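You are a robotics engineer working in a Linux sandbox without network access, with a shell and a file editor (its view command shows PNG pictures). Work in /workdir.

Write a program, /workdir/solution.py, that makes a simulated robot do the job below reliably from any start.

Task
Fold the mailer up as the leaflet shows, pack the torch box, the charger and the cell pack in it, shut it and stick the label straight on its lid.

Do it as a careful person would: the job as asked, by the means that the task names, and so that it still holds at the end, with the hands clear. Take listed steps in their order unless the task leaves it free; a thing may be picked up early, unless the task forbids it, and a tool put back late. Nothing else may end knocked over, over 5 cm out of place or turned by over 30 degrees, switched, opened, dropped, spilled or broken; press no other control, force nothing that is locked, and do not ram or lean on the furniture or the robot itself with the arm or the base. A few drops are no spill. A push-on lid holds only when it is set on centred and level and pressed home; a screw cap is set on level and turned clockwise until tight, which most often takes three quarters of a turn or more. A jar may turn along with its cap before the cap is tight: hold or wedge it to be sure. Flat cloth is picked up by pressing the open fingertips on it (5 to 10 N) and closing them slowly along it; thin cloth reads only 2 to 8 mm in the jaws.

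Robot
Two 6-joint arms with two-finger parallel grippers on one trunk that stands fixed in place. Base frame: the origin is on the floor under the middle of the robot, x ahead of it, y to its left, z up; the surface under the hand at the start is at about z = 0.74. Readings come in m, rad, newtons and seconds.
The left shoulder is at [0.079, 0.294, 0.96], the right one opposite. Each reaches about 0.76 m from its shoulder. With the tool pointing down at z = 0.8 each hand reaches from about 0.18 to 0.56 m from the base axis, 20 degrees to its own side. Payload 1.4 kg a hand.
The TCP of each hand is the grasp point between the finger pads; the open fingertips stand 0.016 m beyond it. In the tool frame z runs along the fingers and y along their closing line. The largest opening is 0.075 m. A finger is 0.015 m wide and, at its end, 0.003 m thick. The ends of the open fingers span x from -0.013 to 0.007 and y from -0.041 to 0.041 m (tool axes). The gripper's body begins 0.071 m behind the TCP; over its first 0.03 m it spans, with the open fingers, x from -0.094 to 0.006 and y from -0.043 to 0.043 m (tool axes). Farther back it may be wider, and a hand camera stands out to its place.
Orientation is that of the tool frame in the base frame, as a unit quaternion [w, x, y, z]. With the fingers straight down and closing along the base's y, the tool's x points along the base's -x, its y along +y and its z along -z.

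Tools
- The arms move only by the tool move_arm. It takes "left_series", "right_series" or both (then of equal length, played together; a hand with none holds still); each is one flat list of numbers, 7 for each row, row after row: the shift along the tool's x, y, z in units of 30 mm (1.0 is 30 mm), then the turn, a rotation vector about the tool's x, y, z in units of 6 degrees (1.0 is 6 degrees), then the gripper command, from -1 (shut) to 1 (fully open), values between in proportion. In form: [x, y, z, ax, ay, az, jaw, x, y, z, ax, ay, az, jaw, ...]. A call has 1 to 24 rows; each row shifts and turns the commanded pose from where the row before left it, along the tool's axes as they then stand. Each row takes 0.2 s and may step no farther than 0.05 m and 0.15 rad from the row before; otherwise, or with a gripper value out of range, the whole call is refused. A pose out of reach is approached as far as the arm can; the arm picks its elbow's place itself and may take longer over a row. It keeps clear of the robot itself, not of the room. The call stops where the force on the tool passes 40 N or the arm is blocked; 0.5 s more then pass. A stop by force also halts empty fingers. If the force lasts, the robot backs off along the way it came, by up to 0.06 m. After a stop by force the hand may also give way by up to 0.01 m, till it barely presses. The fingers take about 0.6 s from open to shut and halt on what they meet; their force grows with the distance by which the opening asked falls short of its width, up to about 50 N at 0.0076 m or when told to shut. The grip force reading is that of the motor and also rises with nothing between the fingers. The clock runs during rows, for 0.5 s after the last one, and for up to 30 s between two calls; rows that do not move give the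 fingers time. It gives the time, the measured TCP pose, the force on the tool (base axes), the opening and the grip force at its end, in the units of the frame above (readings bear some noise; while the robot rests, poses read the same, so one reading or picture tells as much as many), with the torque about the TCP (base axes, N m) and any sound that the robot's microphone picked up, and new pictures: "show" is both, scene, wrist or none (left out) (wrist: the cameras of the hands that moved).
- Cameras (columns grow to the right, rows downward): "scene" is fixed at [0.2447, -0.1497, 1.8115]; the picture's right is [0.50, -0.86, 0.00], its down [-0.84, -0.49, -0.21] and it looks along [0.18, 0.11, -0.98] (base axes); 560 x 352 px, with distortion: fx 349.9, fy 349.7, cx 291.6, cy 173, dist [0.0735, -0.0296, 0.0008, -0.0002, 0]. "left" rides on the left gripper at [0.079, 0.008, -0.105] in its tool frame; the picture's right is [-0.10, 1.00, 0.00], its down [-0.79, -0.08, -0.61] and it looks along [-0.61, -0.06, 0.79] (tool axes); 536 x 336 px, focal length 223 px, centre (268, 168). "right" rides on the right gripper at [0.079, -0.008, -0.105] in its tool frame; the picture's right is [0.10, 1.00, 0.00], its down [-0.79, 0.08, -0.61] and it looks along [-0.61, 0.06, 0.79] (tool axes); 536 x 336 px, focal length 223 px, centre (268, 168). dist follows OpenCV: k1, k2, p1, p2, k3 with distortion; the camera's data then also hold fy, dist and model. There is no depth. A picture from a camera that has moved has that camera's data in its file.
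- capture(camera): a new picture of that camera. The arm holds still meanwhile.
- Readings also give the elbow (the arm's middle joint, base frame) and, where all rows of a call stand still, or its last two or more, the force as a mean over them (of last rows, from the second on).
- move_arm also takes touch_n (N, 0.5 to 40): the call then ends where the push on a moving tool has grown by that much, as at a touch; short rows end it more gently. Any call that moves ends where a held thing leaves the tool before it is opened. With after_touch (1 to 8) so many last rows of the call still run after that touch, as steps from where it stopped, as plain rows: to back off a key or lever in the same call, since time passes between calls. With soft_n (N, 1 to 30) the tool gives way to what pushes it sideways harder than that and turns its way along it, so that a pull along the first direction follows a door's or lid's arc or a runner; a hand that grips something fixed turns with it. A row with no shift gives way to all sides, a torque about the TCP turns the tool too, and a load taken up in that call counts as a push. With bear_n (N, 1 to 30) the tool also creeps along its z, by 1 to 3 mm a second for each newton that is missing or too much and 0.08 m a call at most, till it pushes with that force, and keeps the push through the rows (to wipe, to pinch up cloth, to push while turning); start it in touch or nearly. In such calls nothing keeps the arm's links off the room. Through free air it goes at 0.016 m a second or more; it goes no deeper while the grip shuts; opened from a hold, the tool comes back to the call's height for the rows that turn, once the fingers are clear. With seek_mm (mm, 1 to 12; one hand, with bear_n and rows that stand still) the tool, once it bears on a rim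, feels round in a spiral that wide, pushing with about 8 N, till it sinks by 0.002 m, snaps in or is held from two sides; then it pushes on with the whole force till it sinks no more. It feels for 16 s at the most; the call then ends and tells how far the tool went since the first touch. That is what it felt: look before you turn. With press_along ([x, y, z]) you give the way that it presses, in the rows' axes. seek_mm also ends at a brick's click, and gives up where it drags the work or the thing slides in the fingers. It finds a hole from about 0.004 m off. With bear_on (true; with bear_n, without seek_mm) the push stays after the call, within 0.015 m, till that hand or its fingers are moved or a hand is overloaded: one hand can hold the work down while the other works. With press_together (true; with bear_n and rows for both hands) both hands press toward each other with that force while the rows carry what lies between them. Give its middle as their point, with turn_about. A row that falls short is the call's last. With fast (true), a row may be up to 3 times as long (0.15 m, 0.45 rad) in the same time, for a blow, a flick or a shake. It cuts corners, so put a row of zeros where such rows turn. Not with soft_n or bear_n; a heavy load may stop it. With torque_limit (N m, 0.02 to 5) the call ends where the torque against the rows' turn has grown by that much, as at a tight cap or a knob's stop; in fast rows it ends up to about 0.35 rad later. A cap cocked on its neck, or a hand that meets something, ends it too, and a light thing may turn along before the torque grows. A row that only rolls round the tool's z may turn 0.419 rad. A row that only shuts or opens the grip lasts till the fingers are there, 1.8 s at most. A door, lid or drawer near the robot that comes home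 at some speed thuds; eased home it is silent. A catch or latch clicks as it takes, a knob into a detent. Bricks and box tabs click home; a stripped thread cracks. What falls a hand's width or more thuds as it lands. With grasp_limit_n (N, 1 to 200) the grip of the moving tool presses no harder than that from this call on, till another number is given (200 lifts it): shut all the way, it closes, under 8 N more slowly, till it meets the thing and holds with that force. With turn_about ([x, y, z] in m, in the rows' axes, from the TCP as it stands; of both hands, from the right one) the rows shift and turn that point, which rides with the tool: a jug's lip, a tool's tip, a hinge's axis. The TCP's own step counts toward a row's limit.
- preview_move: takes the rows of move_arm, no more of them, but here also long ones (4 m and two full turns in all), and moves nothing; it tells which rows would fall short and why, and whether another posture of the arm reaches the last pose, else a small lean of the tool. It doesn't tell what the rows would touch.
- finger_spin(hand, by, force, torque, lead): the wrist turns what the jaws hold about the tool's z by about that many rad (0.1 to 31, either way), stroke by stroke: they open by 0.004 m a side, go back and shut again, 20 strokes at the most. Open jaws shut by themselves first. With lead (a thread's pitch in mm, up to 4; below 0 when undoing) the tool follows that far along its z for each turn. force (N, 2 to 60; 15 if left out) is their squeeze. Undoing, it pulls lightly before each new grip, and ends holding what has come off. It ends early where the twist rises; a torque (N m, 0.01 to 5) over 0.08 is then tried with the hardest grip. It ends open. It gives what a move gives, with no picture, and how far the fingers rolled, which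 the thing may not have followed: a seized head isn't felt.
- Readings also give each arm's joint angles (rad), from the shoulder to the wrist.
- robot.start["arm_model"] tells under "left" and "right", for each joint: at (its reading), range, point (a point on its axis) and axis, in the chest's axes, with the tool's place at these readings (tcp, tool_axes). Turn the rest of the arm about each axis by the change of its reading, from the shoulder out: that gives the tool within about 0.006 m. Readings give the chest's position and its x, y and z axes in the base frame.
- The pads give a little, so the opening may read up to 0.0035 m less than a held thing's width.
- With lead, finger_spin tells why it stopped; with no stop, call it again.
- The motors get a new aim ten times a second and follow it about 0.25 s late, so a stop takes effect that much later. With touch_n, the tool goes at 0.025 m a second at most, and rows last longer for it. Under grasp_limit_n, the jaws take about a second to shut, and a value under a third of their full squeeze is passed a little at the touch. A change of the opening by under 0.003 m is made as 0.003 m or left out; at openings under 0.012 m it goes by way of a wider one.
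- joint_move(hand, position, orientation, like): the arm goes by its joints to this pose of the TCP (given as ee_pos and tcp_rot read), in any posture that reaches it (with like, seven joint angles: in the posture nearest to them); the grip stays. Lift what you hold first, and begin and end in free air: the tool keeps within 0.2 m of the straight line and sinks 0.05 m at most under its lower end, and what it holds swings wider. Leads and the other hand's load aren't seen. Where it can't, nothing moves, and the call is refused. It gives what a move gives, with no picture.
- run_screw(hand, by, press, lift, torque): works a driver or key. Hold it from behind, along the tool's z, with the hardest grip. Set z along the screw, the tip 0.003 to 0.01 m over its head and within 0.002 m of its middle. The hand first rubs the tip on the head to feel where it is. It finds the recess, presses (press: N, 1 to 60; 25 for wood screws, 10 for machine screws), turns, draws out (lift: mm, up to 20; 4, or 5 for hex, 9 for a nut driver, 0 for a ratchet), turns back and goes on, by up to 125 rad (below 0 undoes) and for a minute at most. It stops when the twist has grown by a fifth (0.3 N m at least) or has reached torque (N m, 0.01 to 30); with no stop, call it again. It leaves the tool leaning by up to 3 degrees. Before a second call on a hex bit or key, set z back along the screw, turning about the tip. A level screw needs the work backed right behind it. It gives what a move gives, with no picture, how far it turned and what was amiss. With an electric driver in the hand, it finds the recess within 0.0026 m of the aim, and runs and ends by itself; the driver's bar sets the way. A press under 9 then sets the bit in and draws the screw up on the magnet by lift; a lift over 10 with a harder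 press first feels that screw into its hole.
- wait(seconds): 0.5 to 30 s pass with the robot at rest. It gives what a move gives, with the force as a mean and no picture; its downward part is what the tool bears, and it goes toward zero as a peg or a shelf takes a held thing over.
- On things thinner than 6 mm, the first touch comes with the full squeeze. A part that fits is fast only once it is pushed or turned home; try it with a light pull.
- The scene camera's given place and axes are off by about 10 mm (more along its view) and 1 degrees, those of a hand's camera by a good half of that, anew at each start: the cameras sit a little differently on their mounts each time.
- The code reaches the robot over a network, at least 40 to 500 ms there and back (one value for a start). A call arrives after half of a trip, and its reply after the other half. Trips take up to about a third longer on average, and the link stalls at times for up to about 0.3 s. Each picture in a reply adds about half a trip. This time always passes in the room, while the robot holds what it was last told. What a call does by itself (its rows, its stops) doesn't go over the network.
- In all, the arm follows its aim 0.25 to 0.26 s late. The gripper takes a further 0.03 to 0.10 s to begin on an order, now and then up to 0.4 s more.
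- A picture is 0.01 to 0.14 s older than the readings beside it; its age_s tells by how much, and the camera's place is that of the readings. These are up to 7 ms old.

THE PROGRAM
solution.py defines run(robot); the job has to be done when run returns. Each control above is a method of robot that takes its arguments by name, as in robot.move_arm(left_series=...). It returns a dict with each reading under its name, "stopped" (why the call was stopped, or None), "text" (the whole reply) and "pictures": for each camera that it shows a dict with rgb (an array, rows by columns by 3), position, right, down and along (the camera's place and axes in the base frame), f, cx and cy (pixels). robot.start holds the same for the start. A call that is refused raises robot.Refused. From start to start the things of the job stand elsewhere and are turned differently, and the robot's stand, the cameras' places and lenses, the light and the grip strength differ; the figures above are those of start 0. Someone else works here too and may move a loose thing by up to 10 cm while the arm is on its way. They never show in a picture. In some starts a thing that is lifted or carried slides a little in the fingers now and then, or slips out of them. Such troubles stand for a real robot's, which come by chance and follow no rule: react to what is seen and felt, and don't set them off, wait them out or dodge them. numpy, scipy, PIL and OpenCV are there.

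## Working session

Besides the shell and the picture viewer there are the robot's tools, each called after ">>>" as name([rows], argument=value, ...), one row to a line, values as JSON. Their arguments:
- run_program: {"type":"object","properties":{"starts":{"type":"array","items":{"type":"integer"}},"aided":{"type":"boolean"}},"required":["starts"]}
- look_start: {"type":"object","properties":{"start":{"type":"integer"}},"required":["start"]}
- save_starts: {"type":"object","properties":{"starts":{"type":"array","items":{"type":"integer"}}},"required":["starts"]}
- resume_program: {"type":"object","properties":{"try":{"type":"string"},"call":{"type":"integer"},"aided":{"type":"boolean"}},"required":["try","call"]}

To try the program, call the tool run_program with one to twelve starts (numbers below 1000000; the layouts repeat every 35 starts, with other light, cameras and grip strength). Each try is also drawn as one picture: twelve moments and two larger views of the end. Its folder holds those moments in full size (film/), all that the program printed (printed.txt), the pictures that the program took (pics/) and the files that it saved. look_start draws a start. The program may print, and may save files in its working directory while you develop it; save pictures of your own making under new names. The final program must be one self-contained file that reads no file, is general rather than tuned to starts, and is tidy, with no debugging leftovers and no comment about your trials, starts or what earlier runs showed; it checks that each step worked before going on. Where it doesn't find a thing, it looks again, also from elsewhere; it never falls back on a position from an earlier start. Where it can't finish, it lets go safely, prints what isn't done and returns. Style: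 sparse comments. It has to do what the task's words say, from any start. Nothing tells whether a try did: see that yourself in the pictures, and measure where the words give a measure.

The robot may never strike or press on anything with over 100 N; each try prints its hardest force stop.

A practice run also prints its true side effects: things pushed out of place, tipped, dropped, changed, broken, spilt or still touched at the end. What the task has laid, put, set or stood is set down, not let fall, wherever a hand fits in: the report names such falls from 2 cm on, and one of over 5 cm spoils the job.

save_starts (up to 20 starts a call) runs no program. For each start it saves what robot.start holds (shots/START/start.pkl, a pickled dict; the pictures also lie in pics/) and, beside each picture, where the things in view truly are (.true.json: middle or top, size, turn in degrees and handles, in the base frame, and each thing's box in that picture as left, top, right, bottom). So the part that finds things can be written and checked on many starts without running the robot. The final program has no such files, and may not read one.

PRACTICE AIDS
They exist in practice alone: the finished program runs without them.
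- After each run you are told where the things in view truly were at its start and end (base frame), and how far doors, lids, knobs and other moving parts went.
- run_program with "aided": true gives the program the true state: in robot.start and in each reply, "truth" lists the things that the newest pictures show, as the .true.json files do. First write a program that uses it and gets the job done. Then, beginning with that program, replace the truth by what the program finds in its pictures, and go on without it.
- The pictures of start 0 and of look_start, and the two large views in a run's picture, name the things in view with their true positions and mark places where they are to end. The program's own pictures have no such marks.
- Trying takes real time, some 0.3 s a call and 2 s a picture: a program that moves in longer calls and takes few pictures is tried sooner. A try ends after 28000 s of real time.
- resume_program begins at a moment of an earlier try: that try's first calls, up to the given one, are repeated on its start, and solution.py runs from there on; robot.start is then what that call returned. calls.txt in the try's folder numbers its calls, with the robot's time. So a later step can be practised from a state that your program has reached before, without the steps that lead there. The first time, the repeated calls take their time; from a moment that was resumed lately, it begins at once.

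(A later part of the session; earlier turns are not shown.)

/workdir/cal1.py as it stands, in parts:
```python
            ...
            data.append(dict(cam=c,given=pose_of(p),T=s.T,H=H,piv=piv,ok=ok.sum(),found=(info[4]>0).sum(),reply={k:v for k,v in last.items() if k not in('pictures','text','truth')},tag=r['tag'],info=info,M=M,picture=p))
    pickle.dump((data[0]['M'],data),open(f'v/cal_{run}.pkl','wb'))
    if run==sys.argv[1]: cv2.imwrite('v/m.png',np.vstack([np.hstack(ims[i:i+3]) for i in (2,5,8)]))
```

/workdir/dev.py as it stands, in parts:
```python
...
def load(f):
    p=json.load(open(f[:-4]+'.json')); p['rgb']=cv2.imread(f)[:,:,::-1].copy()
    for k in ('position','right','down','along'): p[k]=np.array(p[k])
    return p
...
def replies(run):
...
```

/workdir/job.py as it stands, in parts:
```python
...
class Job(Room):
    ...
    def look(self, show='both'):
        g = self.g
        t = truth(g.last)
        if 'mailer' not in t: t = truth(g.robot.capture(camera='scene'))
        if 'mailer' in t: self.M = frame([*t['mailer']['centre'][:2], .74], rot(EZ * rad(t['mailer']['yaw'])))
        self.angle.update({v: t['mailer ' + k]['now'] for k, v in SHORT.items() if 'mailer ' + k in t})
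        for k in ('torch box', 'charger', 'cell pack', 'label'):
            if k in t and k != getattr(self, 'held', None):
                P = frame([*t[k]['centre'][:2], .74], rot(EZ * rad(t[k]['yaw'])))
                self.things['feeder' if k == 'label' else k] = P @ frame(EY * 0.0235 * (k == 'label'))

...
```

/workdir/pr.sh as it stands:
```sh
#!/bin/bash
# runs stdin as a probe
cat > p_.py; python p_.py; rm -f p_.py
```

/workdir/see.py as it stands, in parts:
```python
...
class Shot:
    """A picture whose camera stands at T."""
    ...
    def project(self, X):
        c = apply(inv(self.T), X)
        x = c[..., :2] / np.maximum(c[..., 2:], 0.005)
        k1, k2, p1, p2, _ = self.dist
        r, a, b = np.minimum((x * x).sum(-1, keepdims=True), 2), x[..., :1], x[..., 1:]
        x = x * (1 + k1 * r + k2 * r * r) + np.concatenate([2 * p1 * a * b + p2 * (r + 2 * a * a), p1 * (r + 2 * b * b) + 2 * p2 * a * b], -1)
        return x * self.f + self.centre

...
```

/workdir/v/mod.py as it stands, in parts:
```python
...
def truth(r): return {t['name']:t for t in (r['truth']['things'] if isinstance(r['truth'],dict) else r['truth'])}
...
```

View /workdir/v/m.png

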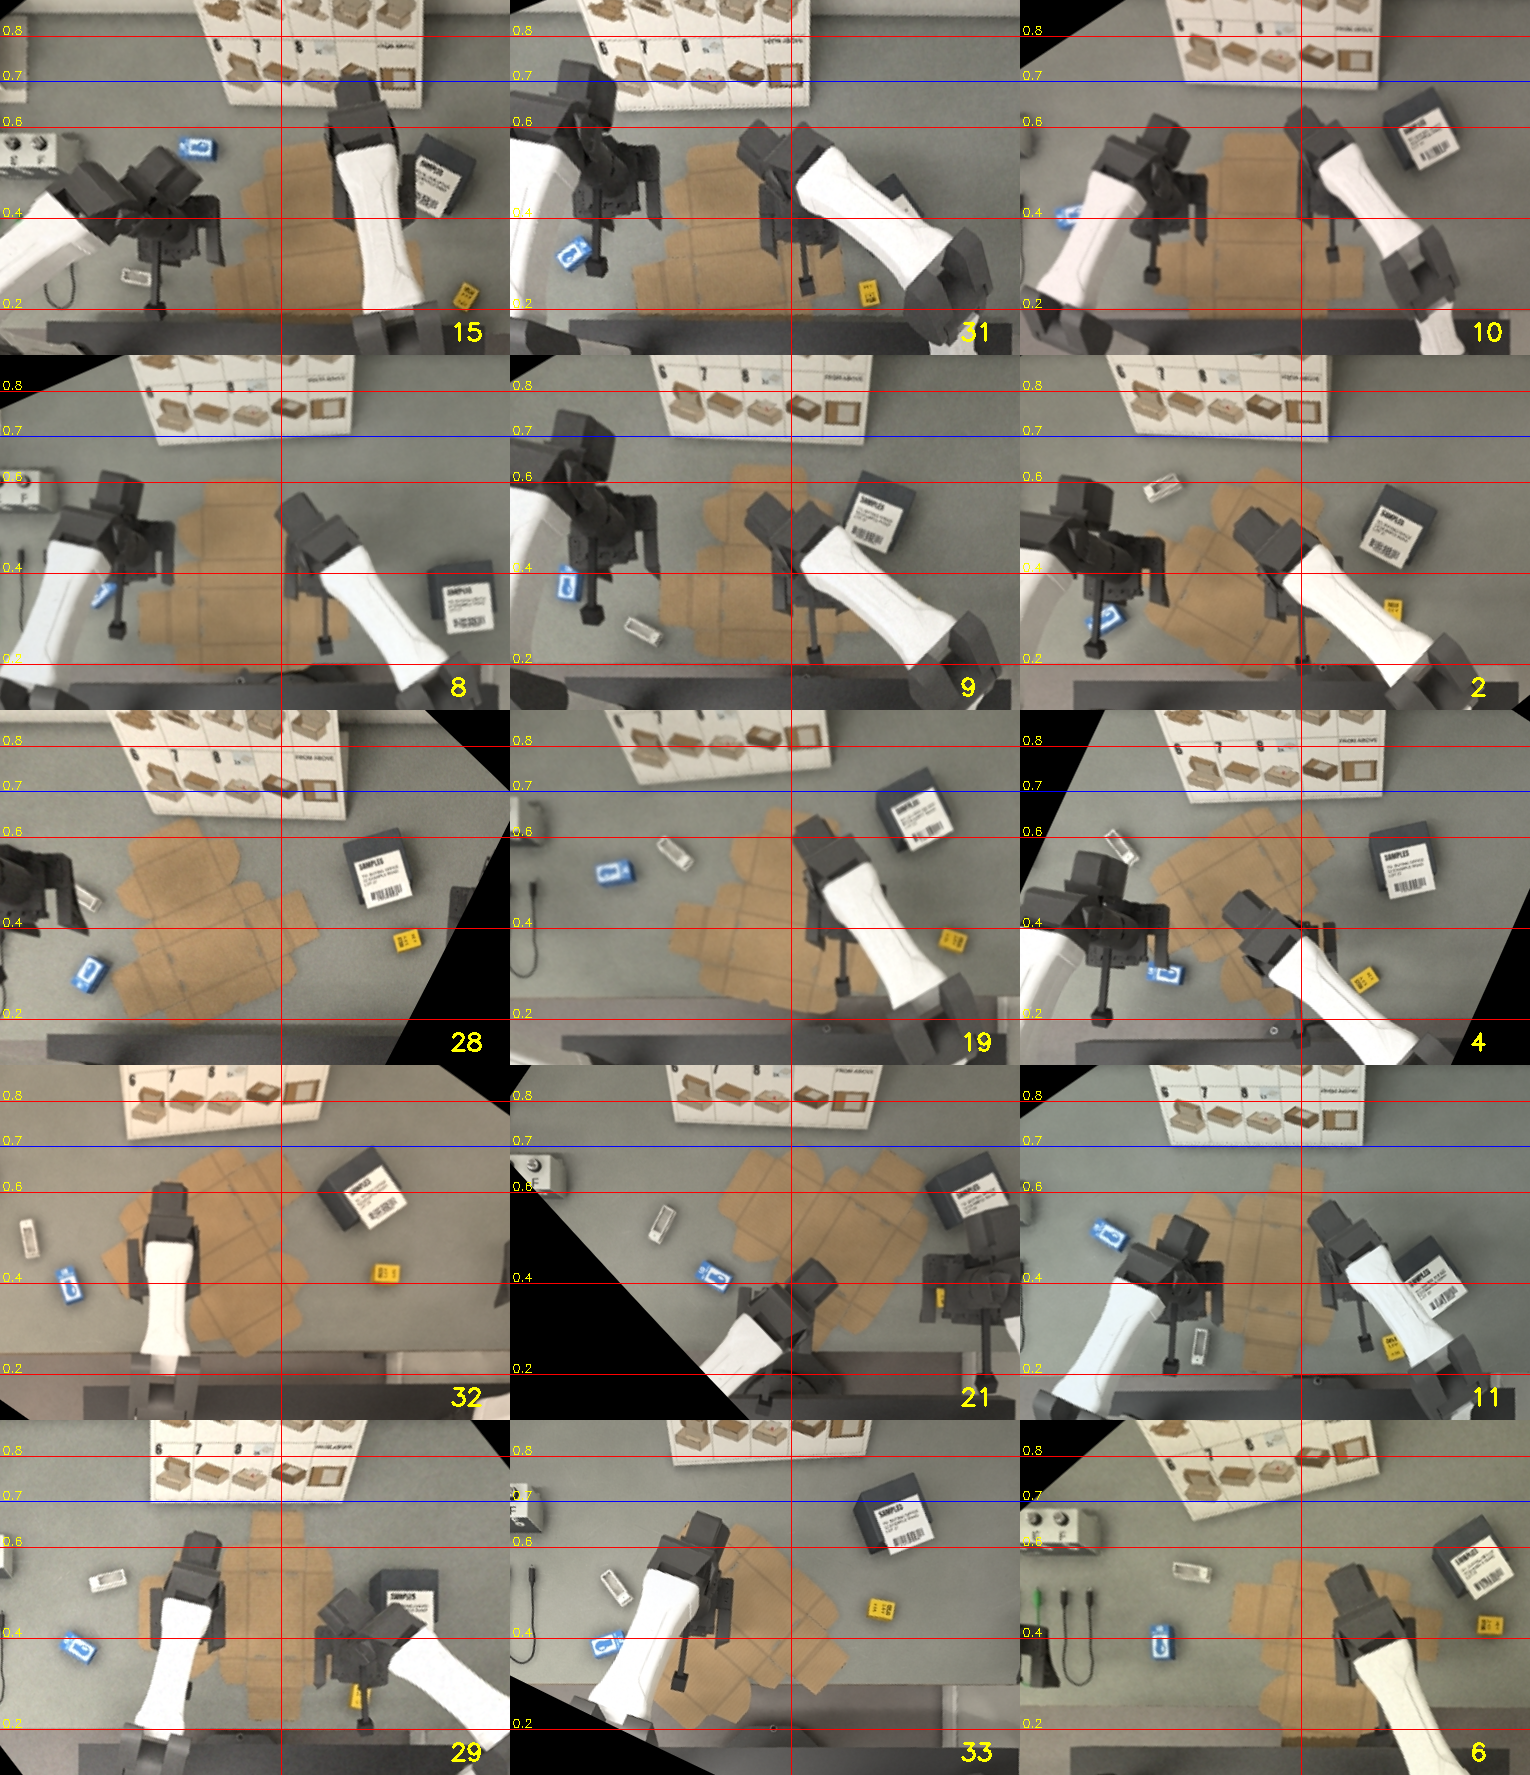

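```bash
cd /workdir; ./pr.sh <<'E'
from cal1 import *
rows=[]
for name,size in (('charger',.08),('torch box',.08),('cell pack',.08),('label',.13)):
    tiles=[]
    for run in ('098_start1','098_start18','098_start26','097_start9','097_start22','097_start16'):
        M,data=pickle.load(open(f'v/cal_{run}.pkl','rb')); R=replies(run); t=[truth(r)[name] for r in R if name in truth(r)][0]; c=np.array(t['centre']); best=[]
        for d in data:
            s=Shot(d['picture'],d['T'],0); px=s.project(c[None])[0]; z=(c-d['T'][:3,3])@d['T'][:3,2]
            if z>0 and 30<px[0]<500 and 30<px[1]<300 and not s.dark[int(px[1])-3:int(px[1])+3,int(px[0])-3:int(px[0])+3].any(): best.append((z,px,d,s))
        for pick in ([b for b in best if b[2]['cam']=='scene'][-1:],sorted([b for b in best if b[2]['cam']!='scene'],key=lambda b:b[0])[:1]):
            if not pick: tiles.append(np.zeros((140,140,3),np.uint8)); continue
            z,px,d,s=pick[0]; r=int(size*.8*s.f[0]/z)
            tiles.append(cv2.resize(cv2.getRectSubPix(d['picture']['rgb'],(2*r,2*r),tuple(px)),(140,140),interpolation=cv2.INTER_CUBIC))
    rows.append(np.hstack(tiles))
cv2.imwrite('v/m.png',np.vstack(rows)[:,:,::-1])
E
```

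```text
(no output)
```

View /workdir/v/m.png

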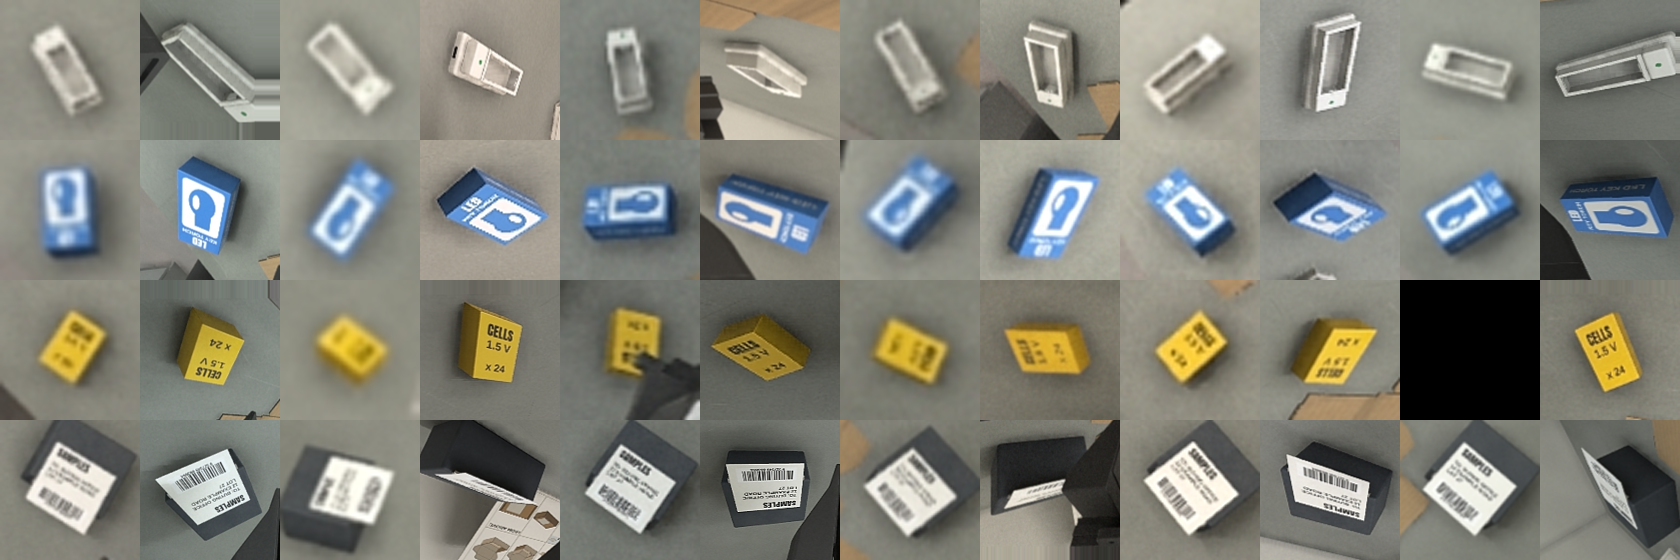

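```bash
cd /workdir; ls; wc -l *.py
```

```text
cal1.py
cal2.py
cam.py
card.py
clr.py
crop.py
dev.py
dry.py
geo.py
job.py
lib.py
m1.py
m2.py
m3.py
m4.py
mk.sh
mont.py
old
outl.py
pb.py
pics
pr.sh
rec.py
res.py
resume.py
runs
see.py
shots
solution.py
start0
stats.py
t1.py
t2.py
t3.py
t4.py
v
world.py
xl.py
    36 cal1.py
    50 cal2.py
     8 cam.py
    64 card.py
    15 clr.py
     9 crop.py
    28 dev.py
    49 dry.py
    16 geo.py
   485 job.py
   227 lib.py
     4 m1.py
     7 m2.py
    26 m3.py
    29 m4.py
    14 mont.py
    45 outl.py
    17 pb.py
    20 rec.py
     6 res.py
     2 resume.py
   141 see.py
   989 solution.py
    20 stats.py
    13 t1.py
    20 t2.py
    14 t3.py
    13 t4.py
    90 world.py
    74 xl.py
  2531 total
```

```bash
cd /workdir; cat lib.py
```

```text
import numpy as np
import cv2
from scipy.spatial.transform import Rotation as Rot
from scipy.optimize import least_squares

HANDS = ('left', 'right')
SIDE = {'left': 1, 'right': -1}
DOWN = np.diag([-1., 1., -1.])
EX, EY, EZ = np.eye(3)
rad, deg = np.radians, np.degrees
norm = np.linalg.norm


def vec(*a):
    return np.array(a, float)


def unit(v):
    return np.asarray(v, float) / norm(v)


def rot(v):
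    return cv2.Rodrigues(np.asarray(v, float))[0]


def rotvec(R):
    return Rot.from_matrix(R).as_rotvec()


def frame(p, R=np.eye(3)):
    T = np.eye(4)
    T[:3, :3], T[:3, 3] = R, p
    return T


def inv(T):
    return frame(-T[:3, :3].T @ T[:3, 3], T[:3, :3].T)


def apply(T, pts):
    return np.asarray(pts, float) @ T[:3, :3].T + T[:3, 3]


def blend(A, B, s):
    return frame(A[:3, 3] + s * (B[:3, 3] - A[:3, 3]), A[:3, :3] @ rot(s * rotvec(A[:3, :3].T @ B[:3, :3])))


def spread(A, B):
    """How far a hand's corners lie apart in two poses."""
    corners = vec([0, 0, 0.016], [-0.09, 0, -0.08], [0.09, 0, -0.12])
    return norm(apply(A, corners) - apply(B, corners), axis=1).max()


def wrap(a):
    return (a + np.pi) % (2 * np.pi) - np.pi


# Arm geometry; joints are (azimuth, shoulder, elbow, wrist pitch, wrist yaw, roll).
UPPER, FORE, FORE_TILT, WRIST = 0.264, np.hypot(0.245, 0.06), np.arctan2(0.06, 0.245), 0.074
HAND = vec(0.044, 0, 0.1663)
TOOL0 = vec([0, 0, 1], [0, 1, 0], [-1, 0, 0])
Q_LO = vec(-2.5, -1.535, 0.30, -1.535, -1.535, -2.059)
Q_HI = vec(2.5, 2.059, 3.054, 1.535, 1.535, 2.059)


def shoulder(hand):
    return vec(0.06, 0.3 * SIDE[hand], 0.96)


def links(hand, q):
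    """Elbow, wrist pitch point, wrist centre and tool frame."""
    A = rot(EZ * q[0])
    a = q[1] + q[2] - np.pi / 2
    elbow = shoulder(hand) + A @ vec(0.02 + UPPER * np.sin(q[1]), 0, UPPER * np.cos(q[1]))
    pitch = elbow + A @ vec(np.cos(a - FORE_TILT), 0, -np.sin(a - FORE_TILT)) * FORE
    R = A @ rot(EY * (a + q[3]))
    centre = pitch + R[:, 0] * WRIST
    R = R @ rot(EZ * q[4]) @ rot(EX * q[5]) @ TOOL0
    return elbow, pitch, centre, frame(centre + R @ HAND, R)


def fk(hand, q):
    return links(hand, q)[3]


def ik(hand, T):
    """Joint angles and their least margin to a limit (below 0: out of reach)."""
    R = T[:3, :3]
    w = T[:3, 3] - R @ HAND - shoulder(hand)
    az = np.arctan2(w[1], w[0])
    M = rot(-EZ * az) @ R @ TOOL0.T
    yaw = np.arcsin(np.clip(M[1, 0], -1, 1))
    pitch = np.arctan2(-M[2, 0], M[0, 0])
    roll = np.arctan2(-M[1, 2], M[1, 1])
    x = np.hypot(w[0], w[1]) - 0.02 - WRIST * np.cos(pitch)
    z = w[2] + WRIST * np.sin(pitch)
    d = np.hypot(x, z)
    c = (d * d - UPPER ** 2 - FORE ** 2) / (2 * UPPER * FORE)
    bend = np.arccos(np.clip(c, -1, 1))
    q1 = np.arctan2(x, z) - np.arctan2(FORE * np.sin(bend), UPPER + FORE * np.cos(bend))
    q2 = bend + FORE_TILT
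    q = vec(az, q1, q2, wrap(pitch - (q1 + q2 - np.pi / 2)), yaw, roll)
    margin = min((q - Q_LO).min(), (Q_HI - q).min())
    return q, min(margin, 6 * (UPPER + FORE - d))


STIFF = vec(80, 80, 80, 10, 10, 10)


def forcing(hand, T, force, point):
    """The command under which the soft arm rests at T while `point` (tool frame) pushes with `force`."""
    q = ik(hand, T)[0]
    J = np.array([apply(fk(hand, q + d), point) - apply(fk(hand, q), point) for d in np.eye(6) * 1e-4]) / 1e-4
    return fk(hand, q + J @ force / STIFF) @ inv(fk(hand, q)) @ T


# Balls (x, y, z, radius) that fill the hand and a shut finger, in the tool frame, and the wrist, about its centre.
HAND_BALLS = vec([-10, 32, -82, 15], [-10, 0, -84, 15], [-10, -32, -82, 15], [-86, 33, -80, 13], [-86, 0, -82, 13],
                 [-86, -33, -80, 13], [-48, 0, -98, 33], [-44, 0, -135, 35], [90, 0, -127, 15], [56, 0, -104, 14]) / 1000
FINGER_BALLS = vec([4, 2, 13, 3], [-9, 2, 13, 3], [1, 4, 0, 5], [-22, 4, 0, 4], [0, 6, -16, 7], [-19, 6, -16, 6],
                   [-37, 5, -16, 5], [-3, 9, -35, 9], [-28, 8, -35, 8], [-52, 7, -35, 7], [-6, 12, -58, 12],
                   [-38, 11, -58, 11], [-70, 10, -58, 10]) / 1000
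WRIST_BALLS = vec([0, 0, 13, 33], [0, 0, 45, 33], [4, 0, 76, 32], [-22, 0, 72, 32], [-71, 0, 7, 49]) / 1000


def placed(T, balls):
    return np.c_[apply(T, balls[:, :3]), balls[:, 3]]


def body(hand, T, jaw=0):
    """The balls that fill an arm."""
    q = ik(hand, T)[0]
    elbow, pitch, centre, _ = links(hand, q)
    W = frame(centre, rot(EZ * q[0]) @ rot(EY * (q[1] + q[2] + q[3] - np.pi / 2)))
    finger = FINGER_BALLS + [0, jaw / 2, 0, 0]
    fore = [[*(pitch + s * (elbow - pitch)), 0.035] for s in (0.25, 0.5, 0.75, 1)]
    return np.vstack([placed(T, np.vstack([finger, finger * [1, -1, 1, 1], HAND_BALLS])), placed(W, WRIST_BALLS), fore])


def gap(a, b):
    return (norm(a[..., None, :3] - b[:, :3], axis=-1) - a[..., 3:] - b[:, 3]).min(axis=(-2, -1))


def trunk_gap(T):
    """Room left between a hand and the robot's platform."""
    body, camera = apply(T, [[-0.044, 0, -0.075], [0.079, 0, -0.105]])
    return min(max(body[0] - 0.225, body[2] - 0.97, abs(body[1]) - 0.49), max(camera[0] - 0.2, camera[2] - 0.86),
               *(norm(camera - shoulder(h)) - 0.115 for h in HANDS))


class Rig:
    """Tracks the commanded poses and turns paths into rows."""

    def __init__(self, robot):
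        self.robot = robot
        self.last = robot.start
        self.cmd = {h: self.pose(h) for h in HANDS}
        self.jaw = {h: self.width(h) for h in HANDS}
        self.clicks = 0

    def note(self, reply):
        self.last = reply
        self.clicks += sum(line.count('click') for line in reply['text'].splitlines() if 'heard' in line)
        return reply

    def wait(self, seconds):
        return self.note(self.robot.wait(seconds=seconds))

    def pose(self, hand, reply=None):
        r = reply or self.last
        w, x, y, z = r[hand + '_tcp_rot']
        return frame(r[hand + '_ee_pos'], Rot.from_quat([x, y, z, w]).as_matrix())

    def width(self, hand):
        return self.last[hand + '_width']

    def force(self, hand):
        return np.array(self.last[hand + '_ft_force'])

    def play(self, paths, show=None, tries=2, **options):
        """paths: hand -> equally long lists of (pose, opening)."""
        n = len(next(iter(paths.values())))
        size = int(np.ceil(n / np.ceil(n / 24)))
        for i in range(0, n, size):
            call = dict(options)
            for hand, path in paths.items():
                rows, T = [], self.cmd[hand]
                for U, jaw in path[i:i + size]:
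                    D = inv(T) @ U
                    rows += [*(D[:3, 3] / 0.03), *(deg(rotvec(D[:3, :3])) / 6), np.clip(jaw / 0.0375 - 1, -1, 1)]
                    T = U
                call[hand + '_series'] = [float(v) for v in rows]
                self.cmd[hand], self.jaw[hand] = T, jaw
            if show and i + size >= n:
                call['show'] = show
            self.note(self.robot.move_arm(**call))
            if self.last['stopped']:
                self.cmd = {h: self.pose(h) for h in HANDS}
                break
            if 'short by' in self.last['text']:
                off = sum(np.array([spread(T, self.pose(h)) for T, _ in path[i:i + size]]) for h, path in paths.items())
                done = i + len(off) - int(np.argmin(off[::-1]))
                for hand, path in paths.items():
                    self.cmd[hand], self.jaw[hand] = path[done - 1]
                if done < n and tries:
                    return self.play({h: path[done:] for h, path in paths.items()}, show, tries - 1, **options)
                break
        return self.last

    def move(self, step=0.03, turn=0.12, rest=0, show=None, left=None, right=None, **options):
        """Straight legs through waypoints, each a pose or (pose, opening); two hands keep in step."""
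        ways = {h: w if isinstance(w, list) else [w] for h, w in (('left', left), ('right', right)) if w is not None}
        now = {h: (self.cmd[h], self.jaw[h]) for h in ways}
        paths = {h: [] for h in ways}
        for k in range(max(map(len, ways.values()))):
            goal, n = {}, 1
            for h, w in ways.items():
                g = w[min(k, len(w) - 1)]
                goal[h] = g if isinstance(g, tuple) else (g, now[h][1])
                D = inv(now[h][0]) @ goal[h][0]
                n = max(n, int(np.ceil(max(norm(D[:3, 3]) / step, norm(rotvec(D[:3, :3])) / turn))))
            for h in ways:
                paths[h] += [(blend(now[h][0], goal[h][0], (i + 1) / n), goal[h][1]) for i in range(n)]
            now = goal
        for h in ways:
            paths[h] += [now[h]] * rest
        return self.play(paths, show, **options)
```

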